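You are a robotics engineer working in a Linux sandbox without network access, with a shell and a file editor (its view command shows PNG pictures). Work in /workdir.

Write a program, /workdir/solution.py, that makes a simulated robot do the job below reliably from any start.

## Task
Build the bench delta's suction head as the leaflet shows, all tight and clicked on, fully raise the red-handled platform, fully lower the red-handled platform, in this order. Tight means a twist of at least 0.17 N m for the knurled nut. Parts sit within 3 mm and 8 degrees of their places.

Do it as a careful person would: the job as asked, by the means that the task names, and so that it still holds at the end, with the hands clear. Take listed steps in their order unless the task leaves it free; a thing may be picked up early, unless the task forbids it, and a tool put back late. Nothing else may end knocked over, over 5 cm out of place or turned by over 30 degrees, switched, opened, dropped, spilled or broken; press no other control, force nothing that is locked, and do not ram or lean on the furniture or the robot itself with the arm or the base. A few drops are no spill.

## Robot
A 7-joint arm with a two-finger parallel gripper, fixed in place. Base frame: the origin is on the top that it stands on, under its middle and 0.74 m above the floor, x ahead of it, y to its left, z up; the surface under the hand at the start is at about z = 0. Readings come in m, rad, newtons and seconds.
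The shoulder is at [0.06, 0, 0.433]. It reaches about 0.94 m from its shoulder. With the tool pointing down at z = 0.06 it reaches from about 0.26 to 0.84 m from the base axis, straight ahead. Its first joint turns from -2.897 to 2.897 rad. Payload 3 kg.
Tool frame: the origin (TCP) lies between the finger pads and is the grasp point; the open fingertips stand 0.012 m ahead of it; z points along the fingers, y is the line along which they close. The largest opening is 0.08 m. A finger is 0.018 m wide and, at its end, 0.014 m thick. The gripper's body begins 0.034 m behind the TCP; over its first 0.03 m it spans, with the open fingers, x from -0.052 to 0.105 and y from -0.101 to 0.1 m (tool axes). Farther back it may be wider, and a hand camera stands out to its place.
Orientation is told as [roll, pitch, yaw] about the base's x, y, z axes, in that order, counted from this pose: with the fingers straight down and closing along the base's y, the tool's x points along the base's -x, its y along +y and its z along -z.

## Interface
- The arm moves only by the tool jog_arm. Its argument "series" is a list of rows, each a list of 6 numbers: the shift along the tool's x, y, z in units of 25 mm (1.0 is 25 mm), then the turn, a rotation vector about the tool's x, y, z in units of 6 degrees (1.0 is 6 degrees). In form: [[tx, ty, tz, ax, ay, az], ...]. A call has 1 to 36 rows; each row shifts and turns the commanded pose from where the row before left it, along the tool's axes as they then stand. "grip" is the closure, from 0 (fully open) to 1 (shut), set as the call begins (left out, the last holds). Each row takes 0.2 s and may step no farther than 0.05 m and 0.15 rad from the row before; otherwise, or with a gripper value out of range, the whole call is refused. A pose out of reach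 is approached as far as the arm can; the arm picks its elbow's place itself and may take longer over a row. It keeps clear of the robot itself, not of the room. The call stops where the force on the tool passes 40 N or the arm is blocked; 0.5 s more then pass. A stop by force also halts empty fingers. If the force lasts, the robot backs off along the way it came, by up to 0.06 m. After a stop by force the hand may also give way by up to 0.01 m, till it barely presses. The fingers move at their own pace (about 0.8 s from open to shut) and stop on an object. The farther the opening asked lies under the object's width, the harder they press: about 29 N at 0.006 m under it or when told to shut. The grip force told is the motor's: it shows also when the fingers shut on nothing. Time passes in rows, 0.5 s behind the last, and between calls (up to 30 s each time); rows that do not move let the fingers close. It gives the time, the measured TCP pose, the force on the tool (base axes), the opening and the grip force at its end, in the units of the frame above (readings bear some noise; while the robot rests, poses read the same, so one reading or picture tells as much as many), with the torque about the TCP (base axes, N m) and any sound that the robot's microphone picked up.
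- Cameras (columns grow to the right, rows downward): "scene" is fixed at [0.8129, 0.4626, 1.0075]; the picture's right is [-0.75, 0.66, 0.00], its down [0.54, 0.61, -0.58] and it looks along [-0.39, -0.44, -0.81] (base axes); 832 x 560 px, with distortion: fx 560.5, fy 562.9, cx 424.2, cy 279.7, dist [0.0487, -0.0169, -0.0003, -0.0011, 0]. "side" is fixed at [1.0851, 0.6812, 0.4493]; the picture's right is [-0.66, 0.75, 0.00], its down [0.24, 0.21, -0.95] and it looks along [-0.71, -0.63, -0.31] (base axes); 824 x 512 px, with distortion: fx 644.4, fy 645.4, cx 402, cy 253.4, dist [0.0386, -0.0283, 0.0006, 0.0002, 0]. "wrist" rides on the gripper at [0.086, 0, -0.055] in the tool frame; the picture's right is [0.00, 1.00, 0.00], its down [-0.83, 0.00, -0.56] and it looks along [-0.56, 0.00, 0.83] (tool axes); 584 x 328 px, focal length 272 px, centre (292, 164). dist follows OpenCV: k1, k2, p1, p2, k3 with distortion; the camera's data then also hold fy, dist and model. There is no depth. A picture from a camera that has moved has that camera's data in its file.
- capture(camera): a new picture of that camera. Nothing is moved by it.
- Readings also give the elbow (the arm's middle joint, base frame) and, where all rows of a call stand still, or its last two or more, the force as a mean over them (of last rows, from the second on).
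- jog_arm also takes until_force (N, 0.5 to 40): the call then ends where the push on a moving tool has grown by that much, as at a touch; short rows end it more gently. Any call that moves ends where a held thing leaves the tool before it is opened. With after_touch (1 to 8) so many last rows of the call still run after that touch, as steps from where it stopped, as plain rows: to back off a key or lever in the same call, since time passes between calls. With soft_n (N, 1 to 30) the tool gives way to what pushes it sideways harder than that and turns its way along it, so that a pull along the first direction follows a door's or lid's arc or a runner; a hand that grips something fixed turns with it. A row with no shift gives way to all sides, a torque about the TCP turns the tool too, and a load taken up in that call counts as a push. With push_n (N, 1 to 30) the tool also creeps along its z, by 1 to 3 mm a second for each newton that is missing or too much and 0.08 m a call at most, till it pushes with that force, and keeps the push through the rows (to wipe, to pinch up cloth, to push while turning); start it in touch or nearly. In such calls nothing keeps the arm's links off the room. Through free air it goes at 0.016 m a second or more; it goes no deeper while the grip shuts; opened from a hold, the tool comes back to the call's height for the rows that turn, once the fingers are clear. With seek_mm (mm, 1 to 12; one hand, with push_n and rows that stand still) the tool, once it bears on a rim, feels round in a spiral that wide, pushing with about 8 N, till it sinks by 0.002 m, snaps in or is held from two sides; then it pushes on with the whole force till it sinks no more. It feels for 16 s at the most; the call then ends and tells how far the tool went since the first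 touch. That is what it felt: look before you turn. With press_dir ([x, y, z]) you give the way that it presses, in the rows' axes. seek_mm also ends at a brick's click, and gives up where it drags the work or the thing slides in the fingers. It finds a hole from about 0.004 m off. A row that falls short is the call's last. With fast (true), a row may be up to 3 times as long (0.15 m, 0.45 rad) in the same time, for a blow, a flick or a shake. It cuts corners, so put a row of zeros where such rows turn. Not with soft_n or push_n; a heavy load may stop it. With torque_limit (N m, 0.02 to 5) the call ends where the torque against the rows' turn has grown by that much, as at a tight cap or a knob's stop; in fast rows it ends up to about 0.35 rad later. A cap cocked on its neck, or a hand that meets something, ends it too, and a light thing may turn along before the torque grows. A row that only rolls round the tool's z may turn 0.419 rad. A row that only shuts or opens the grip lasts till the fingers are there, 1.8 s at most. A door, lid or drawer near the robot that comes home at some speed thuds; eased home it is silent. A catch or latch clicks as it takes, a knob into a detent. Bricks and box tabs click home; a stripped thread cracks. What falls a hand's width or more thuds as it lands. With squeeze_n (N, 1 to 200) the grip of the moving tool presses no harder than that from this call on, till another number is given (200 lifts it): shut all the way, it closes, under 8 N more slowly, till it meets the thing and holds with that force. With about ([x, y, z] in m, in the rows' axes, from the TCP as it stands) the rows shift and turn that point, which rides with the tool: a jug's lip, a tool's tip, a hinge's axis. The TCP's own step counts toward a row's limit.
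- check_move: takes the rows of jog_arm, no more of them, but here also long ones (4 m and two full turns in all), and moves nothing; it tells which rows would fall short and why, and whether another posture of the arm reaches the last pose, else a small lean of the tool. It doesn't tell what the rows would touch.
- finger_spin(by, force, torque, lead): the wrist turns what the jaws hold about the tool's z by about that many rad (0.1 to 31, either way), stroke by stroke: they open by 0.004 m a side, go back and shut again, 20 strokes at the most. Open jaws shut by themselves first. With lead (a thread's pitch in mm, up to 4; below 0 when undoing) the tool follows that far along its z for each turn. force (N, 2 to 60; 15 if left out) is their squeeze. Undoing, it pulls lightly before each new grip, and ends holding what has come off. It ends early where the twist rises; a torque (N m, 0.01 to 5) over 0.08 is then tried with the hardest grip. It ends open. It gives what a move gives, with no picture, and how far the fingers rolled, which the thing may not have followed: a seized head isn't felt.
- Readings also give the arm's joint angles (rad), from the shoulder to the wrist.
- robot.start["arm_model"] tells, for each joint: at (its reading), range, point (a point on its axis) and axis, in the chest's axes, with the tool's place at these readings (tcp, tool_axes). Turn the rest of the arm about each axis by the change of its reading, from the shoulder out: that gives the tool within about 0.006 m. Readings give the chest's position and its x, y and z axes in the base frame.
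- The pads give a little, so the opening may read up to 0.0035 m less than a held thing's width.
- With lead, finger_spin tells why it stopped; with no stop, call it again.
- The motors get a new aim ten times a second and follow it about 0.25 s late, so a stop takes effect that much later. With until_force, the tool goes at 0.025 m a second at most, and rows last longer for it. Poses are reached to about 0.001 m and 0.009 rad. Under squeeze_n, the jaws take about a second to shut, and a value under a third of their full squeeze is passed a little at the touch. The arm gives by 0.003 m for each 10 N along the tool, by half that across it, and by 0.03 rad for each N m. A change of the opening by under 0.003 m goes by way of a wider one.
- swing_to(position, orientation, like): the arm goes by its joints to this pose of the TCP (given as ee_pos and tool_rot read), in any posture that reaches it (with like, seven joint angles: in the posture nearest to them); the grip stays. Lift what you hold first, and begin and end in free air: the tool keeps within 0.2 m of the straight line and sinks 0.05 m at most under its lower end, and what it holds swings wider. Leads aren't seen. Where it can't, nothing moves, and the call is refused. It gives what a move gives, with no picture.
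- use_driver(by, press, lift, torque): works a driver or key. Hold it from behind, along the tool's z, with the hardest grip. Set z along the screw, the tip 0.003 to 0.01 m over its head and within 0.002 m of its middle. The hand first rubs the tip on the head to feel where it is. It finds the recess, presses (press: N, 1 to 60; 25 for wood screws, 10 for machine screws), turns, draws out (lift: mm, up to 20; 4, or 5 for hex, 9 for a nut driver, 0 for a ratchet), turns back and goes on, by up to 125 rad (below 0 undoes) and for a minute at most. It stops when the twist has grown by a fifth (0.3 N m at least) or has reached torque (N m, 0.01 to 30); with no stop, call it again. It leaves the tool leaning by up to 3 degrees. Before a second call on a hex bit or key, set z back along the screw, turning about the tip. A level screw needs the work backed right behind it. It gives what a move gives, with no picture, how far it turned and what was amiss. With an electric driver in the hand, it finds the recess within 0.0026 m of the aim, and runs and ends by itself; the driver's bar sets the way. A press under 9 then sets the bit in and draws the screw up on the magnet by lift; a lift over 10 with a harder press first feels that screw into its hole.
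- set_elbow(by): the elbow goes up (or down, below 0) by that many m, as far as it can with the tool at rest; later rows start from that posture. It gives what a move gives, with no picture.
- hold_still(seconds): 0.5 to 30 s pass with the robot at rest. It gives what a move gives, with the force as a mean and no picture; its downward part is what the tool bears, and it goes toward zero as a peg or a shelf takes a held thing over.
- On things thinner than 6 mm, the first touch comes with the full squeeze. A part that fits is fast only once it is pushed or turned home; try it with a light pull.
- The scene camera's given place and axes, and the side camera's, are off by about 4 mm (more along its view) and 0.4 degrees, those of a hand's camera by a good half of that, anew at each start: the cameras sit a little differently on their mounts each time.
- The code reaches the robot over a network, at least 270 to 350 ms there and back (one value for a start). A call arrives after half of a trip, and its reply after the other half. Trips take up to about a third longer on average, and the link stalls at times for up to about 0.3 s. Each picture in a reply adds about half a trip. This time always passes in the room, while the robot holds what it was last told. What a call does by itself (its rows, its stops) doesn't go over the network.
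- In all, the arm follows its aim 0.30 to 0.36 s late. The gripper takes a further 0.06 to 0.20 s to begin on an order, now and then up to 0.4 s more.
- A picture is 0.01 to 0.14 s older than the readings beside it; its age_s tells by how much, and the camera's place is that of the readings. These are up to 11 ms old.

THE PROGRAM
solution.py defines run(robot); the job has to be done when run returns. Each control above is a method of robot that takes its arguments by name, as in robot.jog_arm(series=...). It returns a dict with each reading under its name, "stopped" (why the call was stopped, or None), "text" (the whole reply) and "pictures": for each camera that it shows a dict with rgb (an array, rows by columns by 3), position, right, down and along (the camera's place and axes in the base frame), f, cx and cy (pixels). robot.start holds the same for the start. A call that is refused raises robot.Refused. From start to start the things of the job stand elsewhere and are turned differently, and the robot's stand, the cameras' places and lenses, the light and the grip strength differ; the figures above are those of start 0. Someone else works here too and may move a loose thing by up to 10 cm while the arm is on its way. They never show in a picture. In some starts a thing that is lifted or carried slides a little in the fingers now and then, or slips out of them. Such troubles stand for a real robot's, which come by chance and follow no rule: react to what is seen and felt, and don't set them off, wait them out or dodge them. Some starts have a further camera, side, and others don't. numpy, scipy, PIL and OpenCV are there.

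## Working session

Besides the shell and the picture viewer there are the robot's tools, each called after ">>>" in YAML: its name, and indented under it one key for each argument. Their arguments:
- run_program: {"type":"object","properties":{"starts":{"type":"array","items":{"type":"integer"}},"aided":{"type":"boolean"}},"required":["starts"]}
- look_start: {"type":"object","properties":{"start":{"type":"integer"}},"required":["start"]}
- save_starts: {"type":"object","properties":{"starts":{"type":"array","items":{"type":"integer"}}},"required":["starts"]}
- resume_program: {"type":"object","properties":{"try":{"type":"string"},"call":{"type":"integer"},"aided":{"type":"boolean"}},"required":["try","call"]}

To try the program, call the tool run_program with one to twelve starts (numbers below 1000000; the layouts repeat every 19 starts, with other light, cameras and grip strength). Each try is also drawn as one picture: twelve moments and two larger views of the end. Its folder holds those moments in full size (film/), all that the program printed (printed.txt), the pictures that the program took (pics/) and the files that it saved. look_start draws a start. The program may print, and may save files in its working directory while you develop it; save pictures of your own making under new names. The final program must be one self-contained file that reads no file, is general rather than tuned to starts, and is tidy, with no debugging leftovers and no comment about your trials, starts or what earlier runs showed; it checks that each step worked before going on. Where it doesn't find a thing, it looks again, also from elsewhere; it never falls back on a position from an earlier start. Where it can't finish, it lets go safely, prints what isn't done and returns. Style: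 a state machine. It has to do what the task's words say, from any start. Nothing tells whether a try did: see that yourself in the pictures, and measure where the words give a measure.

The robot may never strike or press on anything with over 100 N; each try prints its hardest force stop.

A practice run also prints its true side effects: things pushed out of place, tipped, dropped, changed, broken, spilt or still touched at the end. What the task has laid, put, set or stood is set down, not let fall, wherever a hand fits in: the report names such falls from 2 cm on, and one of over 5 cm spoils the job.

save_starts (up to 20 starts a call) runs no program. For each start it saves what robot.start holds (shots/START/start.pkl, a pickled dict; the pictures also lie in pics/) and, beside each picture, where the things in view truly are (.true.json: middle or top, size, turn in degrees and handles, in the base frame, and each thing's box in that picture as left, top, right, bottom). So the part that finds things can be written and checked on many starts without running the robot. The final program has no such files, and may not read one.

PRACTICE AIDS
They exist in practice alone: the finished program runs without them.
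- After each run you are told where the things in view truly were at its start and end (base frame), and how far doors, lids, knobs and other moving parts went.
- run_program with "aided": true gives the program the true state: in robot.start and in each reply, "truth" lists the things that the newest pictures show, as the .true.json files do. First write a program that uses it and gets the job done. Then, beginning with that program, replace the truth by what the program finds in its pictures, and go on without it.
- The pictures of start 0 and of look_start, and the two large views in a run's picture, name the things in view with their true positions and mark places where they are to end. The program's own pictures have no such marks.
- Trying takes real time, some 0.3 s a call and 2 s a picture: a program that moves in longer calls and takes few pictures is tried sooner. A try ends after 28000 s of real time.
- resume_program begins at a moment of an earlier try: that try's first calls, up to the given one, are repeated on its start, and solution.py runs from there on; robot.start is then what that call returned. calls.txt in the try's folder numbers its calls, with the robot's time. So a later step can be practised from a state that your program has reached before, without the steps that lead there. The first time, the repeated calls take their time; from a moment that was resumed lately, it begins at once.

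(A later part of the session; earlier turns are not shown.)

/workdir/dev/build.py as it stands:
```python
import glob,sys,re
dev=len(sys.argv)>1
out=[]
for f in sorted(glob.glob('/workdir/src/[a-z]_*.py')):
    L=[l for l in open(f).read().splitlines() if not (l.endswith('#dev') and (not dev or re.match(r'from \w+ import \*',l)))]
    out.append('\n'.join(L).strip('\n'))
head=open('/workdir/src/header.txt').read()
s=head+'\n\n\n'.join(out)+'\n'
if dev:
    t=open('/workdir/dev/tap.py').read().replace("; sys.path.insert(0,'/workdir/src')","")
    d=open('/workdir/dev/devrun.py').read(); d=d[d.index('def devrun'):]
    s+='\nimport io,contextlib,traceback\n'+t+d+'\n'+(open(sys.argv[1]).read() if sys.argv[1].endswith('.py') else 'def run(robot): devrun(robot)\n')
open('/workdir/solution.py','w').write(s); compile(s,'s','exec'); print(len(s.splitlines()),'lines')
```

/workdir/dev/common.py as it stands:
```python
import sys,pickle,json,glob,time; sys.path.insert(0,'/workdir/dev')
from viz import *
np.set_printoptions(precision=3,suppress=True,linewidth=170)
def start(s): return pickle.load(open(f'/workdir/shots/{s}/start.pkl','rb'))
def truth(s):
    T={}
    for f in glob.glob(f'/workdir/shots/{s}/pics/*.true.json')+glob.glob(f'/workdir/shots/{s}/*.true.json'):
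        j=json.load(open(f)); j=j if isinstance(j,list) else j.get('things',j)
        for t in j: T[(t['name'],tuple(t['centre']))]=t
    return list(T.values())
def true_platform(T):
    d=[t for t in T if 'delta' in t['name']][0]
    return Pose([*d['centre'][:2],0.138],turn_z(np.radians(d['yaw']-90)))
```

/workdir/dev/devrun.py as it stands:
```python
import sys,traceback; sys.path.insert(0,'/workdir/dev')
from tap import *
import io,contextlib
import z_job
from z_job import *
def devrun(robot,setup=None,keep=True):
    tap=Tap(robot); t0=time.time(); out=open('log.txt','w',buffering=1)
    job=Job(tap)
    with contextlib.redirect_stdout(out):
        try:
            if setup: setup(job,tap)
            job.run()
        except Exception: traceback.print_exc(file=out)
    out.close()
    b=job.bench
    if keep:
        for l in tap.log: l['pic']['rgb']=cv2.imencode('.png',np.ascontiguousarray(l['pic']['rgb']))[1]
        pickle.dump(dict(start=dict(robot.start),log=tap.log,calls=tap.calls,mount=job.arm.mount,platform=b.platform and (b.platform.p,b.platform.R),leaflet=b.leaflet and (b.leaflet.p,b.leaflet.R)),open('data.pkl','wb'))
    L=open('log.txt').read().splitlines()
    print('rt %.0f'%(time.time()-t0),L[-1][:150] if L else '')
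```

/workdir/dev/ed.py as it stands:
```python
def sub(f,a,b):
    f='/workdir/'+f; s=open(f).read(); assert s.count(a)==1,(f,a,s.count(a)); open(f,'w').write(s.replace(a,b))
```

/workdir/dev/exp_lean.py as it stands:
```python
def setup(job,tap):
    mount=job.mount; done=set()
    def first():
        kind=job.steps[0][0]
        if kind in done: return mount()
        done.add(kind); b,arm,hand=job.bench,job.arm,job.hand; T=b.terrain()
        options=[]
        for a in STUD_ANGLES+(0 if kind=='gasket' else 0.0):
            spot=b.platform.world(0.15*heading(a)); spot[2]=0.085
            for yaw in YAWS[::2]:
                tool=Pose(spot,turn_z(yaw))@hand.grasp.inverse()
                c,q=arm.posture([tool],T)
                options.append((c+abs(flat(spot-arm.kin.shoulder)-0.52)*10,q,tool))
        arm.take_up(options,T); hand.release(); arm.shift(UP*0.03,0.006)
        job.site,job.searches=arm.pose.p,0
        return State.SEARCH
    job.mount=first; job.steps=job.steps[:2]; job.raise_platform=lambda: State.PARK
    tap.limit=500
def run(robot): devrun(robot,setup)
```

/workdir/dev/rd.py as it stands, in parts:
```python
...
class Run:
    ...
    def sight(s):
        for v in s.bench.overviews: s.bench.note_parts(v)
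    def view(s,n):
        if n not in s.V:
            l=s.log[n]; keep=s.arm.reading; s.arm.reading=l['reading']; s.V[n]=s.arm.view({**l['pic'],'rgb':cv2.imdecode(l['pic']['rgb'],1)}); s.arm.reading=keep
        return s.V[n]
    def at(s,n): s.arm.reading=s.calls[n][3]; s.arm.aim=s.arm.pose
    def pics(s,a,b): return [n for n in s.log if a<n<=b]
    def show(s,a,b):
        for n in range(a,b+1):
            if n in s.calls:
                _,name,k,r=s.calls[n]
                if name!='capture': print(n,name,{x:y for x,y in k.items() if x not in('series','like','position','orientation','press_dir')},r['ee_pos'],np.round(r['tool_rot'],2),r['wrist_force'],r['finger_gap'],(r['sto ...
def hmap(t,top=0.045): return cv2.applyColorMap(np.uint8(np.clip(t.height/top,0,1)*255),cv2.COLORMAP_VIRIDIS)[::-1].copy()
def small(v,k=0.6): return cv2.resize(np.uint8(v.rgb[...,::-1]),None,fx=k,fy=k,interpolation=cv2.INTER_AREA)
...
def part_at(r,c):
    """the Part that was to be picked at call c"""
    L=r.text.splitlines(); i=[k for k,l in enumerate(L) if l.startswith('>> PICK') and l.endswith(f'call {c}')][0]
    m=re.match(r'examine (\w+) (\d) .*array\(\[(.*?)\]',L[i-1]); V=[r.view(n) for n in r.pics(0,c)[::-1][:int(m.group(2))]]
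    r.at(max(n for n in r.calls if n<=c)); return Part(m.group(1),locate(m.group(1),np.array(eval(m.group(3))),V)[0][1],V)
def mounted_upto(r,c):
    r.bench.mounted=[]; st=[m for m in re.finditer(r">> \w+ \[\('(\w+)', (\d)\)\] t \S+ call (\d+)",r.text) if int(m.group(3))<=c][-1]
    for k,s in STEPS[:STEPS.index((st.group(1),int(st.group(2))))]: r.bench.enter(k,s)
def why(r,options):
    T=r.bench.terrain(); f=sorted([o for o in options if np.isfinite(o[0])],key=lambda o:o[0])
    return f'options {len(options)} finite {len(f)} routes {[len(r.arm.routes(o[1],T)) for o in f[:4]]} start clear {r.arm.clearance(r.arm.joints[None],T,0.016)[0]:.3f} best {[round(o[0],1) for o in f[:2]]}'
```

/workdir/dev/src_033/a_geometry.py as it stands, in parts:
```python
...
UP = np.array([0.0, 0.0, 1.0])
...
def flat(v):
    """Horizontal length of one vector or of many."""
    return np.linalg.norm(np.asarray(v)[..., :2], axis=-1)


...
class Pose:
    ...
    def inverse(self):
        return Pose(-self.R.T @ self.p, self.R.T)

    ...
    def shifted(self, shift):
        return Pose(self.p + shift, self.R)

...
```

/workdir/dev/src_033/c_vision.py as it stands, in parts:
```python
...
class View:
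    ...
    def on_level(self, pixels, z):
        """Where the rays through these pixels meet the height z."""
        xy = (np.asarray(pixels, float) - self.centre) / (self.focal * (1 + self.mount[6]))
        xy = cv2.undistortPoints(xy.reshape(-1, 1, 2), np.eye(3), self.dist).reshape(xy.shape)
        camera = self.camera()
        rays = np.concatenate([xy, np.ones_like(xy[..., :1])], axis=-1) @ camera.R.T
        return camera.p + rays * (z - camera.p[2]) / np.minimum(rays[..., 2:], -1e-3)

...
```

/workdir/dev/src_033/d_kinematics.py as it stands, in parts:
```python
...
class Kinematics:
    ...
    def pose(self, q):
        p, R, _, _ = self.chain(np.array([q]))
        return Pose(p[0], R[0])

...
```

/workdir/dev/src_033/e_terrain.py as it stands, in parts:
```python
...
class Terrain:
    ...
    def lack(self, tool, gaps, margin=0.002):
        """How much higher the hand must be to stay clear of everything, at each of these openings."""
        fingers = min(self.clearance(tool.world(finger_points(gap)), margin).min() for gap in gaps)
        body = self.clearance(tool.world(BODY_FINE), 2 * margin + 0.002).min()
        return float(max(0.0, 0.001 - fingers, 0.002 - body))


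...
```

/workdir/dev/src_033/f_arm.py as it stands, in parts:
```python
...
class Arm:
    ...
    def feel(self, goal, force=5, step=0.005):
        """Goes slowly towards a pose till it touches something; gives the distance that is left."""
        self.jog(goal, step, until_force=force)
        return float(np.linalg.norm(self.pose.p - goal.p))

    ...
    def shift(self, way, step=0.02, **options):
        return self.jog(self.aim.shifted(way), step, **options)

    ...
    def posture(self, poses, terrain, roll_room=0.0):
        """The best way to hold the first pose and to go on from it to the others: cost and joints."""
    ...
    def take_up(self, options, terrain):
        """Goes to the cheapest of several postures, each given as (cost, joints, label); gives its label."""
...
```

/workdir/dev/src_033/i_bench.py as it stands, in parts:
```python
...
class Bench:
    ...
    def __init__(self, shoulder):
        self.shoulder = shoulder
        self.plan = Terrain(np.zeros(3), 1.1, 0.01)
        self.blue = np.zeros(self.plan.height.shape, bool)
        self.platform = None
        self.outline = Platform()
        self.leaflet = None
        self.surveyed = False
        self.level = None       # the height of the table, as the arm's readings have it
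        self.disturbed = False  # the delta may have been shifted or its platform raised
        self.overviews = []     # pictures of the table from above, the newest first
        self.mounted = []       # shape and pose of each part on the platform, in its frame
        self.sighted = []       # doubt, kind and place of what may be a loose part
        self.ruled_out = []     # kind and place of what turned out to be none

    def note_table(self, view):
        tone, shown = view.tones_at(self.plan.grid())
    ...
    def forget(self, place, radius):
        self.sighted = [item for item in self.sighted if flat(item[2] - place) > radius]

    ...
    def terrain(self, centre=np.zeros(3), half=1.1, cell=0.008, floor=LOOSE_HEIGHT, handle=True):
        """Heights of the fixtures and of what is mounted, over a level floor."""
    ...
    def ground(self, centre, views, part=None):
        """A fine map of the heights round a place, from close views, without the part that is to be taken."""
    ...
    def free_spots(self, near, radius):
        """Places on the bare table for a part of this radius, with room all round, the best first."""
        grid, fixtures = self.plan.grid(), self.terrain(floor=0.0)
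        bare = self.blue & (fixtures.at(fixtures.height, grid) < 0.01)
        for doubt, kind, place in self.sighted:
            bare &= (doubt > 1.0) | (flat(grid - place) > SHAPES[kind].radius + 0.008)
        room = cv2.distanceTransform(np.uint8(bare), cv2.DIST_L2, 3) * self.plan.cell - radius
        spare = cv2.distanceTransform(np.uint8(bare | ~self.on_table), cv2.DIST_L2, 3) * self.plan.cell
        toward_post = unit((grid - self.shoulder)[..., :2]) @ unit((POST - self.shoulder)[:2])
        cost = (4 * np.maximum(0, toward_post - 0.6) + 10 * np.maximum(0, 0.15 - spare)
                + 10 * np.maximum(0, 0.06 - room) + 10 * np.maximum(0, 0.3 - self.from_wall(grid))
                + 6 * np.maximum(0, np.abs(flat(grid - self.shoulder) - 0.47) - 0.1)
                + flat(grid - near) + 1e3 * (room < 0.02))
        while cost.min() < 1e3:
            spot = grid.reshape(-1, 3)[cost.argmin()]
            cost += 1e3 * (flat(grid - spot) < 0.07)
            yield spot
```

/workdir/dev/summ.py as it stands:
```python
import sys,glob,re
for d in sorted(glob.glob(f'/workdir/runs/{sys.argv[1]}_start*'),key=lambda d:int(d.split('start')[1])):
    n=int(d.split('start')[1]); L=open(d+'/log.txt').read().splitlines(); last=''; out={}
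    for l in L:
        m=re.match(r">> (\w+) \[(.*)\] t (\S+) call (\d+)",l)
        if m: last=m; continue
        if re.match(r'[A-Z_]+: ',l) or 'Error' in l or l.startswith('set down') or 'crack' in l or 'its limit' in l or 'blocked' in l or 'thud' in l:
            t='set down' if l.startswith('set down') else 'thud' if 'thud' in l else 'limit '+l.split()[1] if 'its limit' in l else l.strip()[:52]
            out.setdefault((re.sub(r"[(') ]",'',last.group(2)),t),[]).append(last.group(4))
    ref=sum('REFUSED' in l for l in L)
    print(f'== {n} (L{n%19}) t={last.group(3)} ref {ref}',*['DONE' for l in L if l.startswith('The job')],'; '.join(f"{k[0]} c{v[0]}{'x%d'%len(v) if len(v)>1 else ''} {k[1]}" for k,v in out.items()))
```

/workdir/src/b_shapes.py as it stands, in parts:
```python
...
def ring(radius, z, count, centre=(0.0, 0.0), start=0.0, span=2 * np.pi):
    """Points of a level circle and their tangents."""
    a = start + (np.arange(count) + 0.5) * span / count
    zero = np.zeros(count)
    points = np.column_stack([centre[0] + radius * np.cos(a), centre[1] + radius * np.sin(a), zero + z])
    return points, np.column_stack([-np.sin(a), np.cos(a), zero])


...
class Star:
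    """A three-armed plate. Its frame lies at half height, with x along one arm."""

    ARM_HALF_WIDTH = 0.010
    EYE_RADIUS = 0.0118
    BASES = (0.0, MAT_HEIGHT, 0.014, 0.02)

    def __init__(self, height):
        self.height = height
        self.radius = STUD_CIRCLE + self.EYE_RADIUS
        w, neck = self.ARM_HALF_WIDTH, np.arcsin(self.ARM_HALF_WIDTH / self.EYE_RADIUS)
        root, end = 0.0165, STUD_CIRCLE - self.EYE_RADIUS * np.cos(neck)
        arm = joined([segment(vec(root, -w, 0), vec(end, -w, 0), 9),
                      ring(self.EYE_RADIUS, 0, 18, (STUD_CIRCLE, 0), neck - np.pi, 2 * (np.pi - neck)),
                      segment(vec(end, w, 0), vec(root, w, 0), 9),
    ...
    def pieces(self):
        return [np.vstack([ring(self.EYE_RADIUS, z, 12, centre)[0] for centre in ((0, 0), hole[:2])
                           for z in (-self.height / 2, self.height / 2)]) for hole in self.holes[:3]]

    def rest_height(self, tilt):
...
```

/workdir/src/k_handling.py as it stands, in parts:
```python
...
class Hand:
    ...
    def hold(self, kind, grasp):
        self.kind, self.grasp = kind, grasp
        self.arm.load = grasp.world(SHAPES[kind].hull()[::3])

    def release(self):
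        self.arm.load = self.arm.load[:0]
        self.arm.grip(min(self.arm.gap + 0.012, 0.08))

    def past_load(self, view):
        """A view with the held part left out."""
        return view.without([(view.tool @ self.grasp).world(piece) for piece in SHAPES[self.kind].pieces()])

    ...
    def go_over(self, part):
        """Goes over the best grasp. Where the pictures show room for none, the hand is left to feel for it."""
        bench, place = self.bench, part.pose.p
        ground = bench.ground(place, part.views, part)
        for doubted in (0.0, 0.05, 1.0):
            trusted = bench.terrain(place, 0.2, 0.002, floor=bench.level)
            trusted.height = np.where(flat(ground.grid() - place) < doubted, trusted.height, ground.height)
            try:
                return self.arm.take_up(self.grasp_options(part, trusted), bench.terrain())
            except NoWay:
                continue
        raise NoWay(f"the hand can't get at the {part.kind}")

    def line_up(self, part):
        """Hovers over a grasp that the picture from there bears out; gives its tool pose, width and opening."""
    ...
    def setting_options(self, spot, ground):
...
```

```bash
cd /workdir; python dev/build.py >/dev/null; python dev/summ.py 034 | cut -c1-400; for s in 160 166 175; do echo == $s; grep -E "examine|set down|grasp lean" runs/034_start$s/log.txt | cut -c1-120 | awk '!/examine \w+ 1/' ; done; echo; sed -n '/FETCH \[(.manifold/,$p' runs/034_start164/log.txt | cut -c1-200 | head -70
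```

```text
== 160 (L8) t=336.4 ref 9 gasket,3 c39 MOUNT: no free way to the next place; gasket,3 c39 set down; manifold,3 c93 MOUNT: no free way to the next place; manifold,3 c93 SET_DOWN: no free place to set the part down; manifold,3 c108 set down
== 164 (L12) t=376.5 ref 5 gasket,3 c35 MOUNT: no free way to the next place; gasket,3 c35 set down; manifold,3 c103 MOUNT: no free way to the next place; manifold,3 c103x8 SET_DOWN: no free place to set the part down; manifold,3 c185 GIVE_UP: no free place to set the part down
== 166 (L14) t=310.6 ref 1 gasket,3 c39 MOUNT: no free way to the next place; gasket,3 c39 set down; manifold,3 c95 MOUNT: no free way to the next place; manifold,3 c95 thud; manifold,3 c95 SET_DOWN: the part slipped out of the fingers
== 175 (L4) t=286.9 ref 0 gasket,3 c40 MOUNT: no free way to the next place; gasket,3 c40 set down; manifold,3 c97 MOUNT: no free way to the next place; manifold,3 c97 thud; manifold,3 c97 SET_DOWN: the part slipped out of the fingers
== 160
examine gasket 2 [(0.82, array([ 0.6817, -0.0624,  0.0216]), 0)]
grasp lean 0 opening 0.012 tips 0.0186 lack 0.0
set down [0.09 0.42 0.  ] left 0.0052 lean 0 tilt 1
examine gasket 2 [(0.87, array([0.0905, 0.421 , 0.0014]), 0)]
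grasp lean 0 opening 0.012 tips 0.0002 lack 0.0
examine manifold 2 [(0.88, array([ 0.6403, -0.2286,  0.0126]), 0)]
grasp lean 0 opening 0.012 tips 0.0111 lack 0.0
set down [ 0.26 -0.06  0.  ] left 0.0036 lean 0 tilt 1
examine manifold 2 [(0.88, array([ 0.2608, -0.0589,  0.005 ]), 0)]
grasp lean 0 opening 0.012 tips 0.0035 lack 0.0
== 166
examine gasket 2 [(0.83, array([0.7007, 0.4245, 0.0221]), 0)]
grasp lean 10 opening 0.012 tips 0.0191 lack 0.0
set down [0.32 0.06 0.  ] left 0.0033 lean 10 tilt 3
examine gasket 2 [(0.87, array([0.32  , 0.0598, 0.0018]), 0)]
grasp lean 0 opening 0.012 tips 0.0004 lack 0.0
examine manifold 2 [(0.86, array([0.7134, 0.2901, 0.0254]), 0)]
grasp lean 0 opening 0.012 tips 0.0239 lack 0.0
examine manifold 2 [(0.84, array([0.3232, 0.0599, 0.0052]), 0)]
grasp lean 0 opening 0.012 tips 0.0037 lack 0.0
== 175
examine gasket 2 [(0.88, array([ 0.4395, -0.3557,  0.0221]), 0)]
grasp lean 0 opening 0.012 tips 0.0191 lack 0.0
set down [0.23 0.38 0.  ] left 0.0048 lean 0 tilt 1
examine gasket 2 [(0.89, array([0.2294, 0.38  , 0.0023]), 0)]
grasp lean 0 opening 0.012 tips 0.0006 lack 0.0
examine manifold 2 [(0.83, array([ 0.3057, -0.3391,  0.0255]), 0)]
grasp lean 0 opening 0.012 tips 0.024 lack 0.0
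examine manifold 2 [(0.88, array([0.1816, 0.3781, 0.0053]), 0)]
grasp lean 0 opening 0.012 tips 0.0038 lack 0.0

>> FETCH [('manifold', 3)] t 173.6 call 84
examine manifold 1 [(0.9, array([ 0.2967, -0.0713,  0.0134]), 0)]
examine manifold 2 [(0.89, array([ 0.2967, -0.0714,  0.0135]), 0)]
>> PICK [('manifold', 3)] t 189.8 call 91
hover 0.85 [0.  0.5 0. ] 1.0
grasp lean 0 opening 0.012 tips 0.012 lack 0.0
>> MOUNT [('manifold', 3)] t 214.1 call 103
MOUNT: no free way to the next place
>> SET_DOWN [('manifold', 3)] t 214.1 call 103
in hand [0.7  0.64] [(array([-0.4,  0. , -0.1]), 0.2), (array([-0.4,  0.1, -0.1]), 0.3)]
in hand [0.75 0.68] [(array([0., 0., 0.]), 0.1), (array([0. , 0.1, 0. ]), 0.1)]
in hand [0.74 0.67] [(array([-0.,  0.,  0.]), 0.0), (array([-0.,  0.,  0.]), 0.0)]
in hand [0.77 0.7 ] [(array([-0. ,  0.1, -0. ]), 0.0), (array([-0. ,  0.1, -0. ]), 0.0)]
in hand [0.74 0.67] [(array([ 0.1, -0. ,  0. ]), 0.1), (array([ 0.1, -0. ,  0. ]), 0.1)]
SET_DOWN: no free place to set the part down
>> SET_DOWN [('manifold', 3)] t 235.0 call 115
in hand [0.75 0.68] [(array([-0., -0., -0.]), 0.1), (array([-0., -0., -0.]), 0.1)]
in hand [0.75 0.68] [(array([0., 0., 0.]), 0.0), (array([0., 0., 0.]), 0.0)]
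in hand [0.72 0.65] [(array([-0. , -0.1, -0. ]), 0.1), (array([-0. , -0.1, -0. ]), 0.2)]
in hand [0.75 0.68] [(array([-0. ,  0.1,  0.1]), 0.0), (array([-0. ,  0.1,  0.1]), 0.1)]
in hand [0.72 0.65] [(array([-0.1, -0.1, -0. ]), 0.1), (array([-0.1, -0.1, -0. ]), 0.2)]
SET_DOWN: no free place to set the part down
>> SET_DOWN [('manifold', 3)] t 251.4 call 125
in hand [0.75 0.68] [(array([ 0.1,  0.1, -0. ]), 0.1), (array([ 0.1,  0.1, -0. ]), 0.1)]
in hand [0.76 0.69] [(array([0., 0., 0.]), 0.0), (array([0., 0., 0.]), 0.1)]
in hand [0.72 0.65] [(array([-0. , -0.1, -0. ]), 0.1), (array([-0. , -0.1, -0. ]), 0.2)]
in hand [0.75 0.68] [(array([0., 0., 0.]), 0.0), (array([0. , 0.1, 0. ]), 0.1)]
in hand [0.78 0.71] [(array([-0. ,  0.1,  0. ]), 0.0), (array([-0. ,  0.1,  0. ]), 0.1)]
SET_DOWN: no free place to set the part down
>> SET_DOWN [('manifold', 3)] t 270.3 call 135
in hand [0.74 0.68] [(array([-0.1, -0. ,  0.1]), 0.0), (array([-0.1, -0. ,  0.1]), 0.0)]
in hand [0.77 0.7 ] [(array([0.1, 0. , 0. ]), 0.1), (array([0.1, 0. , 0. ]), 0.1)]
in hand [0.77 0.7 ] [(array([-0.1, -0. ,  0. ]), 0.0), (array([-0.1, -0. ,  0. ]), 0.1)]
in hand [0.79 0.72] [(array([-0. ,  0.1, -0. ]), 0.0), (array([-0. ,  0.1, -0. ]), 0.0)]
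in hand [0.76 0.69] [(array([ 0.1, -0. ,  0. ]), 0.1), (array([ 0.1, -0.1,  0. ]), 0.2)]
SET_DOWN: no free place to set the part down
>> SET_DOWN [('manifold', 3)] t 289.6 call 145
in hand [0.75 0.68] [(array([-0., -0., -0.]), 0.1), (array([-0., -0., -0.]), 0.1)]
in hand [0.78 0.71] [(array([ 0.,  0., -0.]), 0.0), (array([ 0.,  0., -0.]), 0.0)]
in hand [0.73 0.66] [(array([ 0. , -0.1, -0. ]), 0.1), (array([ 0. , -0.1, -0. ]), 0.2)]
in hand [0.77 0.7 ] [(array([-0.,  0.,  0.]), 0.0), (array([-0.,  0.,  0.]), 0.1)]
in hand [0.74 0.67] [(array([-0. , -0.1, -0. ]), 0.1), (array([-0. , -0.1, -0. ]), 0.2)]
SET_DOWN: no free place to set the part down
>> SET_DOWN [('manifold', 3)] t 308.4 call 155
in hand [0.75 0.68] [(array([ 0.1,  0.1, -0. ]), 0.1), (array([ 0.1,  0.1, -0. ]), 0.1)]
in hand [0.78 0.71] [(array([0., 0., 0.]), 0.0), (array([0., 0., 0.]), 0.1)]
in hand [0.74 0.67] [(array([ 0. , -0.1, -0. ]), 0.1), (array([ 0. , -0.1, -0. ]), 0.2)]
in hand [0.77 0.7 ] [(array([-0. ,  0.1,  0. ]), 0.1), (array([-0. ,  0.1,  0. ]), 0.1)]
in hand [0.8  0.73] [(array([-0. ,  0.1, -0. ]), 0.0), (array([-0. ,  0.1, -0. ]), 0.1)]
SET_DOWN: no free place to set the part down
>> SET_DOWN [('manifold', 3)] t 325.6 call 165
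in hand [0.74 0.67] [(array([-0.1, -0. ,  0.1]), 0.0), (array([-0.1,  0. ,  0.1]), 0.0)]
in hand [0.79 0.72] [(array([ 0., -0.,  0.]), 0.1), (array([ 0., -0.,  0.]), 0.1)]
in hand [0.77 0.7 ] [(array([-0.,  0.,  0.]), 0.0), (array([-0.,  0.,  0.]), 0.0)]
in hand [0.8  0.73] [(array([-0.,  0., -0.]), 0.1), (array([-0.,  0., -0.]), 0.1)]
in hand [0.77 0.7 ] [(array([ 0.1, -0. ,  0.1]), 0.1), (array([ 0.1, -0.1,  0.1]), 0.1)]
SET_DOWN: no free place to set the part down
>> SET_DOWN [('manifold', 3)] t 344.1 call 175
in hand [0.76 0.69] [(array([-0.,  0.,  0.]), 0.1), (array([-0.,  0.,  0.]), 0.1)]
in hand [0.79 0.71] [(array([ 0.,  0., -0.]), 0.0), (array([ 0.,  0., -0.]), 0.0)]
in hand [0.74 0.67] [(array([-0. , -0.1, -0. ]), 0.1), (array([-0. , -0.1, -0. ]), 0.2)]
in hand [0.77 0.7 ] [(array([0., 0., 0.]), 0.0), (array([0. , 0.1, 0. ]), 0.1)]
in hand [0.76 0.68] [(array([-0.1, -0.1,  0. ]), 0.1), (array([-0.1, -0.1,  0. ]), 0.2)]
SET_DOWN: no free place to set the part down
>> GIVE_UP [('manifold', 3)] t 358.4 call 185
in hand [0.75 0.68] [(array([ 0.1,  0. , -0. ]), 0.1), (array([ 0.1,  0. , -0. ]), 0.2)]
in hand [0.79 0.72] [(array([-0.,  0.,  0.]), 0.0), (array([-0.,  0.,  0.]), 0.1)]
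in hand [0.73 0.66] [(array([ 0., -0., -0.]), 0.1), (array([ 0. , -0.1, -0. ]), 0.1)]
in hand [0.77 0.7 ] [(array([0., 0., 0.]), 0.1), (array([0. , 0.1, 0. ]), 0.1)]
in hand [0.8  0.73] [(array([-0. ,  0.1,  0. ]), 0.1), (array([-0. ,  0.1,  0. ]), 0.1)]
```

```bash
cd /workdir/dev; cat > t94.py <<'E'
from rd import *
for s,c in (('166',95),('175',97)):
    r=Run('034_start'+s); r.show(c-1,c+10); print()
r=Run('034_start164'); r.sight(); mounted_upto(r,103)
p=part_at(r,91); r.at(102); tool=r.arm.pose; r.hand.hold('manifold',tool.inverse()@p.pose); r.at(103)
b=r.bench; b.forget(p.pose.p,0.064)
ims=[]
for n,spot in zip(r.pics(103,115),b.free_spots(r.arm.pose.p,0.064)):
    r.at(n); v=r.view(n); spot=v.on_level(v.centre,0.0); g=b.ground(spot,[r.hand.past_load(v)])
    o=r.hand.setting_options(spot,g); print(n,spot,why(r,o))
    ims.append(np.vstack([cv2.resize(small(v),(300,168)),cv2.resize(hmap(g),(300,300),interpolation=0)]))
cv2.imwrite('/workdir/v/t94.png',np.hstack(ims))
E
python t94.py | cut -c1-200
```

```text
94 jog_arm {'grip': 1.0} [0.7364, 0.3052, 0.036] [-0.   -0.    0.62] [-0.3, -0.6, -0.1] 0.0191  
95 jog_arm {} [0.7363, 0.3059, 0.0609] [-0.   -0.    0.62] [-0.5, -0.1, 0.0] 0.0191  
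96 jog_arm {'until_force': 15} [0.7355, 0.3052, 0.071] [-0.   -0.    0.62] [0.4, 0.9, -1.0] 0.0191  
97 swing_to {} [0.3239, 0.0606, 0.3299] [0.   0.39 0.23] [0.2, -0.7, 0.0] 0.0193  
98 swing_to {} [0.324, 0.0609, 0.1717] [0.   0.38 0.23] [1.2, 1.0, -0.5] 0.0193  
100 swing_to {} [0.3387, 0.2229, 0.234] [-0.18  0.4   2.04] [-0.3, -0.2, 0.0] 0.0193  
101 swing_to {} [0.3859, 0.0917, 0.1722] [0.   0.39 2.88] [0.0, 1.2, 0.2] 0.0193  
103 swing_to {} [0.2186, 0.3499, 0.2592] [-0.37  0.25  2.39] [1.3, 0.2, -0.5] 0.0193  
104 swing_to {} [0.3341, -0.0103, 0.172] [ 0.    0.38 -0.04] [0.5, -0.2, -0.2] 0.0193  

96 jog_arm {'grip': 1.0} [0.3225, -0.3183, 0.0357] [0.   0.01 0.92] [0.1, -0.1, 0.1] 0.0194  
97 jog_arm {} [0.3223, -0.317, 0.0602] [0.   0.01 0.92] [0.7, -0.9, 0.1] 0.0194  
98 jog_arm {'until_force': 15} [0.3228, -0.3173, 0.0697] [0.   0.01 0.92] [-0.1, -0.1, -0.5] 0.0194  
99 swing_to {} [0.3231, -0.3177, 0.2499] [0.   0.01 0.92] [-0.4, 0.2, -0.1] 0.0194  
100 swing_to {} [0.4569, 0.0873, 0.2459] [0.14 0.13 1.13] [0.1, -0.5, -0.8] 0.0194  
101 swing_to {} [0.1606, 0.3842, 0.2501] [0.   0.38 1.32] [-0.6, -0.3, -0.6] 0.0194  
102 swing_to {} [0.1606, 0.3844, 0.1718] [0.   0.38 1.32] [0.0, 0.1, -0.4] 0.0194  
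104 swing_to {} [0.5852, 0.0554, 0.1734] [0.   0.38 0.11] [0.4, -0.9, -0.5] 0.0194  
105 swing_to {} [0.3417, -0.564, 0.1717] [ 0.    0.39 -1.1 ] [0.4, 0.8, -1.0] 0.0194  
107 swing_to {} [0.5822, -0.256, 0.1735] [ 0.    0.38 -0.45] [-0.6, -0.4, 0.0] 0.0194  

107 [ 0.6083 -0.1384  0.    ] options 0 finite 0 routes [] start clear 0.101 best []
109 [ 0.6383 -0.211   0.    ] options 0 finite 0 routes [] start clear 0.103 best []
111 [ 0.6873 -0.2592  0.    ] options 0 finite 0 routes [] start clear 0.102 best []
113 [ 0.6109 -0.0722  0.    ] options 0 finite 0 routes [] start clear 0.020 best []
115 [ 0.7073 -0.6605  0.    ] options 0 finite 0 routes [] start clear 0.127 best []
```

View /workdir/v/t94.png

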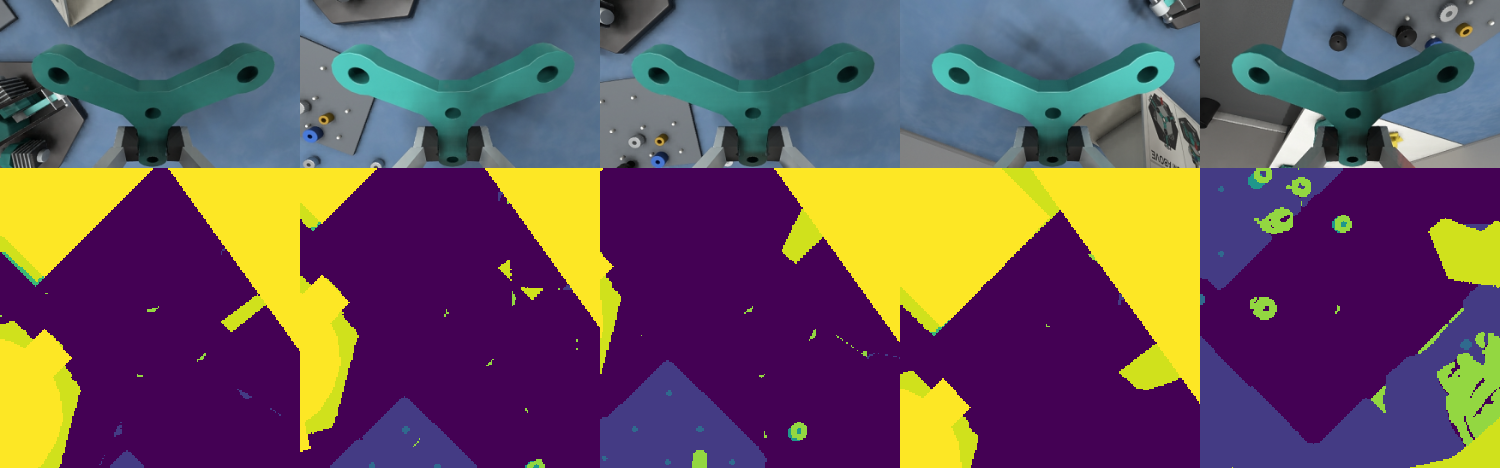

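```bash
cd /workdir; cat > /tmp/e6.py <<'E'
import sys; sys.path.insert(0,'/workdir/dev')
from ed import sub
sub('src/b_shapes.py','''        return [np.vstack([ring(self.EYE_RADIUS, z, 12, centre)[0] for centre in ((0, 0), hole[:2])
                           for z in (-self.height / 2, self.height / 2)]) for hole in self.holes[:3]]
''','''        faces = (-self.height / 2, self.height / 2)
        arms = [np.vstack([ring(self.EYE_RADIUS + 0.0005, z, 12, centre)[0] for centre in ((0, 0), hole[:2]) for z in faces])
                for hole in self.holes[:3]]
        return arms + [np.vstack([ring(self.HUB_RADIUS, z, 6)[0] for z in faces])]
''')
sub('src/b_shapes.py','''    EYE_RADIUS = 0.0118
''','''    EYE_RADIUS = 0.0118
    HUB_RADIUS = 0.021
''')
E
python /tmp/e6.py; cd dev; python t94.py | tail -5 | cut -c1-200; python - <<'E'
from rd import *
print(ring(0.021,0,6)[0])
E
sed -n '/def posture/,/def take_up/p' ../src/f_arm.py | head -70
```

```text
107 [ 0.6083 -0.1384  0.    ] options 60 finite 0 routes [] start clear 0.101 best []
109 [ 0.6383 -0.211   0.    ] options 72 finite 53 routes [12, 12, 13, 12] start clear 0.103 best [0.2, 0.3]
111 [ 0.6873 -0.2592  0.    ] options 72 finite 51 routes [13, 13, 13, 13] start clear 0.102 best [0.2, 0.2]
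113 [ 0.6109 -0.0722  0.    ] options 1 finite 0 routes [] start clear 0.020 best []
115 [ 0.7073 -0.6605  0.    ] options 72 finite 0 routes [] start clear 0.127 best []
[[ 0.0182  0.0105  0.    ]
 [ 0.      0.021   0.    ]
 [-0.0182  0.0105  0.    ]
 [-0.0182 -0.0105  0.    ]
 [-0.     -0.021   0.    ]
 [ 0.0182 -0.0105  0.    ]]
    def posture(self, poses, terrain, roll_room=0.0):
        """The best way to hold the first pose and to go on from it to the others: cost and joints."""
        ways = np.array([self.kin.postures(pose) for pose in poses])
        ways = ways[:, ~np.isnan(ways).any(axis=(0, 2))]
        q = ways[0]
        if not len(q):
            return np.inf, None
        room = self.kin.room(ways).min(axis=0)
        points = self.kin.chain(q)[2]
        elbow = points[:, 3] - self.kin.shoulder
        post = flat(np.linspace(points[:, 3], points[:, 4], 4) - POST).min(axis=0)
        aside = unit(np.cross(poses[0].p - self.kin.shoulder, UP))
        cost = ((0.02 / room).sum(axis=1) + 3 * np.abs(elbow @ aside) + 6 * np.maximum(0, -elbow[:, 2])
                + np.abs(q) @ vec(0, 0, 0.1, 0, 0.08, 0, 0) + 0.2 * np.ptp(ways, axis=0).max(axis=1)
                + 15 * np.maximum(0, 0.17 - post) + 2 * (np.abs(q[:, None] - self.shunned).max(axis=2) < 0.3).sum(axis=1)
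                + 2 * np.maximum(0, roll_room - room[:, 6]) + 0.04 * np.abs(q - self.joints).max(axis=1))
        best = np.argsort(cost)[:12]
        cost = cost[best] + np.where(self.clearance(q[best], terrain) < 0.008, np.inf, 0)
        for margin, penalty in LINK_MARGINS * (len(poses) > 1):
            cost += np.where(self.link_clearance(ways[-1, best], terrain, margin) < 0.008, penalty, 0)
        return cost.min(), q[best][cost.argmin()]

    def approach(self, goal, terrain, rise, roll_room=0.0):
        """The best posture in free air from which a pose is reached straight down: cost and joints."""
        rise = max(rise, 0.013 - terrain.clearance(goal.world(self.hand_points()), 0.032).min())
        if rise > 0.3:
            return np.inf, None
        cost, q = self.posture([goal.shifted(UP * rise), goal], terrain, roll_room)
        return cost + 3 * max(0.0, rise - 0.12), q

    def raised(self, q, z, terrain):
        """A free posture like q with the tool at least at the height z."""
        pose = self.kin.pose(q)
        out = (pose.p - self.kin.shoulder) * vec(1, 1, 0)
        place = pose.p + UP * max(0.0, z - pose.p[2])
        ways = [self.kin.postures(Pose(place + shift, pose.R))
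                for shift in (np.zeros(3), unit(out) * np.clip(flat(out), 0.35, 0.65) - out)]
        cost = np.concatenate([np.linalg.norm(way - q, axis=1) + 0.03 / self.kin.room(way).min(axis=1) + 0.4 * i
                               for i, way in enumerate(ways)])
        best = np.vstack(ways)[np.argsort(cost)[:min(20, np.isfinite(cost).sum())]]
        return np.vstack([best[self.clearance(best, terrain) > 0.008], q])[0]

    def detours(self, start, goal, terrain):
        """Free postures with the fingers downward, scattered round the middle of a swing."""
        q = (start + goal) / 2 + self.dice.normal(size=(1500, 7)) * vec(0.4, 0.3, 0.4, 0.3, 0.6, 0.4, 0.3)
        p, R, _, _ = self.kin.chain(q)
        q = q[(self.kin.room(q).min(axis=1) > 0.1) & (np.abs(p[:, 2] - 0.33) < 0.1) & (R[:, 2, 2] < -0.7)]
        return q[self.clearance(q, terrain) > 0.02][:40]

    def route_cost(self, route, terrain):
        path = np.vstack([np.linspace(a, b, int(np.abs(b - a).max() / 0.03) + 2) for a, b in zip(route, route[1:])])
        room, places = self.clearance(path, terrain, margin=0.016), self.kin.chain(path)[0]
        if room.min() < 0.005:
            return np.inf
        under_way = np.minimum(flat(places - places[0]), flat(places - places[-1])) > 0.03
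        length = np.abs(np.diff(route, axis=0)).max(axis=1).sum()
        return length + 0.5 * len(route) + 6 * places[:, 2].max() - 80 * room[under_way].min(initial=0.025)

    def routes(self, goal, terrain):
        """Lists of postures that lead to the goal in free air, the shortest and lowest first."""
        start = self.joints
        options = [[start, goal]]
        for z in (0.15, 0.42, 0.33, 0.25):
            up, over = self.raised(start, z, terrain), self.raised(goal, z, terrain)
            options += [[start, up, goal], [start, over, goal], [start, up, over, goal]]
        costs = [self.route_cost(route, terrain) for route in options]
        if np.isfinite(costs).sum() < 3:
            for via in self.detours(start, goal, terrain):
                options += [[start, via, goal], [start, up, via, over, goal]]
                costs += [self.route_cost(route, terrain) for route in options[-2:]]
```

```bash
cd /workdir; cat > /tmp/e7.py <<'E'
import sys; sys.path.insert(0,'/workdir/dev')
from ed import sub
sub('src/i_bench.py','''        self.ruled_out = []     # kind and place of what turned out to be none
''','''        self.ruled_out = []     # kind and place of what turned out to be none
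        self.cramped = []       # places at which a part could not be set down
''')
sub('src/i_bench.py','''                + flat(grid - near) + 1e3 * (room < 0.02))
''','''                + sum(flat(grid - place) < 0.05 for place in self.cramped) + flat(grid - near) + 1e3 * (room < 0.02))
''')
sub('src/k_handling.py','''            except NoWay:
                continue
            arm.feel(tool.shifted(UP * 0.008))
''','''            except NoWay:
                bench.cramped.append(spot)
                continue
            arm.feel(tool.shifted(UP * 0.008))
''')
sub('dev/exp_lean.py','spot[2]=0.085','spot[2]=0.22')
sub('dev/exp_lean.py','''c,q=arm.posture([tool],T)
''','''c,q=arm.posture([tool],T); c+=100*b.terrain(spot,0.25,0.002,floor=0).lack(tool.shifted(-UP*0.12),(0.02,0.032))
''')
sub('dev/exp_lean.py','arm.take_up(options,T); hand.release(); arm.shift(UP*0.03,0.006)','arm.take_up(options,T); up=arm.aim; arm.feel(up.shifted(-UP*0.12),3,0.01); hand.release(); arm.feel(up,8,0.01)')
E
python /tmp/e7.py; python dev/build.py dev/exp_lean.py
```

```text
2334 lines
```

>>> run_program:
  starts: [160,164,166,175]
  aided: true

```text
start 160: the program ran to its end; ended at 614 s after 256 calls; force stops 0; side effects: none; picture: runs/035_start160/film.png
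truly, at the start (base frame, m): bench delta middle [0.456, 0.053, 0.035], turned 135.0 degrees; star gasket middle [0.674, -0.073, 0.023], turned 144.0 degrees; star manifold middle [0.648, -0.24, 0.014], turned -145.0 degrees; brass filter middle [0.124, 0.304, 0.007], turned -135.0 degrees; brass filter middle [0.42, 0.245, 0.015], turned -125.0 degrees; brass filter middle [0.446, 0.33, 0.007], turned -152.0 degrees; blue ejector middle [0.571, 0.217, 0.007], turned -144.0 degrees; knurled nut middle [0.338, 0.436, 0.007], turned -24.0 degrees; knurled nut middle [0.344, 0.163, 0.015], turned -180.0 degrees; knurled nut middle [0.214, 0.434, 0.007], turned 29.0 degrees; knurled nut middle [0.482, 0.298, 0.007], turned 155.0 degrees; small suction cup middle [0.287, 0.276, 0.022], turned 94.0 degrees; small suction cup middle [0.349, 0.339, 0.022], turned -176.0 degrees; small suction cup middle [0.265, 0.394, 0.014], turned 5.0 degrees; white muffler middle [0.204, 0.254, 0.019], turned -142.0 degrees; red-handled platform middle [0.465, 0.063, 0.137], slid to 0.0001 (shut 0.0, open 0.06)
truly, at the end (base frame, m): bench delta middle [0.456, 0.053, 0.035], turned 135.0 degrees; star gasket middle [0.453, 0.067, 0.141], turned 15.0 degrees; star manifold middle [0.469, 0.05, 0.149], turned -105.0 degrees; brass filter middle [0.124, 0.304, 0.007], turned -135.0 degrees; brass filter middle [0.42, 0.245, 0.015], turned -125.0 degrees; brass filter middle [0.446, 0.33, 0.007], turned -152.0 degrees; blue ejector middle [0.571, 0.217, 0.007], turned -144.0 degrees; knurled nut middle [0.338, 0.436, 0.007], turned -24.0 degrees; knurled nut middle [0.344, 0.163, 0.015], turned -180.0 degrees; knurled nut middle [0.214, 0.434, 0.007], turned 29.0 degrees; knurled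 nut middle [0.482, 0.298, 0.007], turned 155.0 degrees; small suction cup middle [0.287, 0.276, 0.022], turned 94.0 degrees; small suction cup middle [0.349, 0.339, 0.022], turned -176.0 degrees; small suction cup middle [0.265, 0.394, 0.014], turned 5.0 degrees; white muffler middle [0.204, 0.254, 0.019], turned -142.0 degrees; red-handled platform middle [0.465, 0.063, 0.137], slid to -0.0 (shut 0.0, open 0.06)
truly, parts that move: red-handled platform slides from 0 (shut) to 60 (open) mm: 0.1 at the start, 0 to 0.1 on the way, -0 at the end
rt 348 Not done: raise the platform, lower the platform

start 164: the program ran to its end; ended at 311 s after 141 calls; force stops 0; side effects: none; picture: runs/035_start164/film.png
truly, at the start (base frame, m): bench delta middle [0.392, -0.265, 0.035], turned -45.0 degrees; star gasket middle [0.172, -0.174, 0.023], turned -44.0 degrees; star manifold middle [0.287, -0.063, 0.014], turned 48.0 degrees; brass filter middle [0.252, -0.343, 0.007], turned 48.0 degrees; brass filter middle [0.618, -0.447, 0.015], turned -119.0 degrees; brass filter middle [0.327, -0.461, 0.007], turned -3.0 degrees; blue ejector middle [0.638, -0.488, 0.015], turned -65.0 degrees; knurled nut middle [0.582, -0.479, 0.015], turned 39.0 degrees; knurled nut middle [0.36, -0.513, 0.007], turned 103.0 degrees; knurled nut middle [0.748, -0.413, 0.007], turned -54.0 degrees; knurled nut middle [0.695, -0.537, 0.007], turned -75.0 degrees; small suction cup middle [0.581, -0.646, 0.014], turned -118.0 degrees; small suction cup middle [0.472, -0.591, 0.014], turned 64.0 degrees; small suction cup middle [0.596, -0.541, 0.022], turned -113.0 degrees; white muffler middle [0.504, -0.634, 0.011], turned -103.0 degrees; red-handled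 platform middle [0.383, -0.275, 0.137], slid to 0.0001 (shut 0.0, open 0.06)
truly, at the end (base frame, m): bench delta middle [0.392, -0.265, 0.035], turned -45.0 degrees; star gasket middle [0.401, -0.256, 0.141], turned -45.0 degrees; star manifold middle [0.38, -0.262, 0.149], turned 75.0 degrees; brass filter middle [0.252, -0.343, 0.007], turned 48.0 degrees; brass filter middle [0.618, -0.447, 0.015], turned -119.0 degrees; brass filter middle [0.327, -0.461, 0.007], turned -3.0 degrees; blue ejector middle [0.638, -0.488, 0.015], turned -65.0 degrees; knurled nut middle [0.582, -0.479, 0.015], turned 39.0 degrees; knurled nut middle [0.36, -0.513, 0.007], turned 103.0 degrees; knurled nut middle [0.748, -0.413, 0.007], turned -54.0 degrees; knurled nut middle [0.695, -0.537, 0.007], turned -75.0 degrees; small suction cup middle [0.581, -0.646, 0.014], turned -118.0 degrees; small suction cup middle [0.472, -0.591, 0.014], turned 64.0 degrees; small suction cup middle [0.596, -0.541, 0.022], turned -113.0 degrees; white muffler middle [0.504, -0.634, 0.011], turned -103.0 degrees; red-handled platform middle [0.383, -0.275, 0.137], slid to -0.0 (shut 0.0, open 0.06)
truly, parts that move: red-handled platform slides from 0 (shut) to 60 (open) mm: 0.1 at the start, 0 to 0.1 on the way, -0 at the end
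rt 167 Not done: raise the platform, lower the platform

start 166: the program ran to its end; ended at 471 s after 196 calls; force stops 0; side effects: none; picture: runs/035_start166/film.png
truly, at the start (base frame, m): bench delta middle [0.435, 0.31, 0.035], turned -180.0 degrees; star gasket middle [0.702, 0.411, 0.023], turned -175.0 degrees; star manifold middle [0.715, 0.277, 0.026], turned -175.0 degrees; brass filter middle [0.433, 0.482, 0.007], turned 8.0 degrees; brass filter middle [0.173, 0.303, 0.015], turned -17.0 degrees; brass filter middle [0.123, 0.333, 0.015], turned 84.0 degrees; blue ejector middle [0.078, 0.424, 0.015], turned -71.0 degrees; knurled nut middle [0.075, 0.277, 0.015], turned -167.0 degrees; knurled nut middle [0.209, 0.489, 0.007], turned 0.0 degrees; knurled nut middle [0.387, 0.47, 0.007], turned 50.0 degrees; knurled nut middle [0.212, 0.437, 0.015], turned 85.0 degrees; small suction cup middle [0.013, 0.297, 0.014], turned -52.0 degrees; small suction cup middle [0.08, 0.363, 0.022], turned 14.0 degrees; small suction cup middle [0.024, 0.399, 0.014], turned 179.0 degrees; white muffler middle [0.238, 0.309, 0.019], turned 110.0 degrees; red-handled platform middle [0.435, 0.323, 0.137], slid to 0.0001 (shut 0.0, open 0.06)
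truly, at the end (base frame, m): bench delta middle [0.435, 0.31, 0.035], turned 180.0 degrees; star gasket middle [0.447, 0.317, 0.141], turned -60.0 degrees; star manifold middle [0.446, 0.317, 0.149], turned -60.0 degrees; brass filter middle [0.433, 0.482, 0.007], turned 8.0 degrees; brass filter middle [0.173, 0.303, 0.015], turned -17.0 degrees; brass filter middle [0.123, 0.333, 0.015], turned 84.0 degrees; blue ejector middle [0.078, 0.424, 0.015], turned -71.0 degrees; knurled nut middle [0.075, 0.277, 0.015], turned -167.0 degrees; knurled nut middle [0.209, 0.489, 0.007], turned 0.0 degrees; knurled nut middle [0.387, 0.47, 0.007], turned 50.0 degrees; knurled nut middle [0.212, 0.437, 0.015], turned 85.0 degrees; small suction cup middle [0.013, 0.297, 0.014], turned -52.0 degrees; small suction cup middle [0.08, 0.363, 0.022], turned 14.0 degrees; small suction cup middle [0.024, 0.399, 0.014], turned 179.0 degrees; white muffler middle [0.238, 0.309, 0.019], turned 110.0 degrees; red-handled platform middle [0.435, 0.323, 0.137], slid to -0.0 (shut 0.0, open 0.06)
truly, parts that move: red-handled platform slides from 0 (shut) to 60 (open) mm: 0.1 at the start, 0 to 0.1 on the way, -0 at the end
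rt 258 Not done: raise the platform, lower the platform

start 175: the program ran to its end; ended at 716 s after 262 calls; force stops 0; side effects: none; picture: runs/035_start175/film.png
truly, at the start (base frame, m): bench delta middle [0.36, -0.085, 0.035], turned 90.0 degrees; star gasket middle [0.427, -0.354, 0.023], turned 83.0 degrees; star manifold middle [0.293, -0.337, 0.026], turned 83.0 degrees; brass filter middle [0.516, -0.018, 0.007], turned -55.0 degrees; brass filter middle [0.568, 0.023, 0.007], turned -166.0 degrees; brass filter middle [0.523, 0.101, 0.007], turned 127.0 degrees; blue ejector middle [0.541, 0.152, 0.007], turned -7.0 degrees; knurled nut middle [0.477, 0.199, 0.015], turned -97.0 degrees; knurled nut middle [0.5, 0.32, 0.007], turned 36.0 degrees; knurled nut middle [0.378, 0.166, 0.015], turned 77.0 degrees; knurled nut middle [0.258, 0.214, 0.015], turned 104.0 degrees; small suction cup middle [0.363, 0.309, 0.014], turned 172.0 degrees; small suction cup middle [0.183, 0.208, 0.014], turned 173.0 degrees; small suction cup middle [0.402, 0.219, 0.022], turned 114.0 degrees; white muffler middle [0.54, 0.256, 0.011], turned 5.0 degrees; red-handled platform middle [0.373, -0.085, 0.137], slid to 0.0001 (shut 0.0, open 0.06)
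truly, at the end (base frame, m): bench delta middle [0.36, -0.085, 0.035], turned 90.0 degrees; star gasket middle [0.416, -0.244, 0.022], turned 137.0 degrees; star manifold middle [0.293, -0.337, 0.026], turned 83.0 degrees; brass filter middle [0.516, -0.018, 0.007], turned -55.0 degrees; brass filter middle [0.568, 0.023, 0.007], turned -166.0 degrees; brass filter middle [0.523, 0.101, 0.007], turned 127.0 degrees; blue ejector middle [0.541, 0.152, 0.007], turned -7.0 degrees; knurled nut middle [0.477, 0.199, 0.015], turned -97.0 degrees; knurled nut middle [0.5, 0.32, 0.007], turned 36.0 degrees; knurled nut middle [0.378, 0.166, 0.015], turned 77.0 degrees; knurled nut middle [0.258, 0.214, 0.015], turned 104.0 degrees; small suction cup middle [0.363, 0.309, 0.014], turned 172.0 degrees; small suction cup middle [0.183, 0.208, 0.014], turned 173.0 degrees; small suction cup middle [0.402, 0.219, 0.022], turned 114.0 degrees; white muffler middle [0.54, 0.256, 0.011], turned 5.0 degrees; red-handled platform middle [0.373, -0.085, 0.137], slid to 0.0 (shut 0.0, open 0.06)
truly, parts that move: red-handled platform slides from 0 (shut) to 60 (open) mm: 0.1 at the start, 0 to 0.1 on the way, 0 at the end
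rt 414 Not done: mount the gasket, mount the manifold, raise the platform, lower the platform
```

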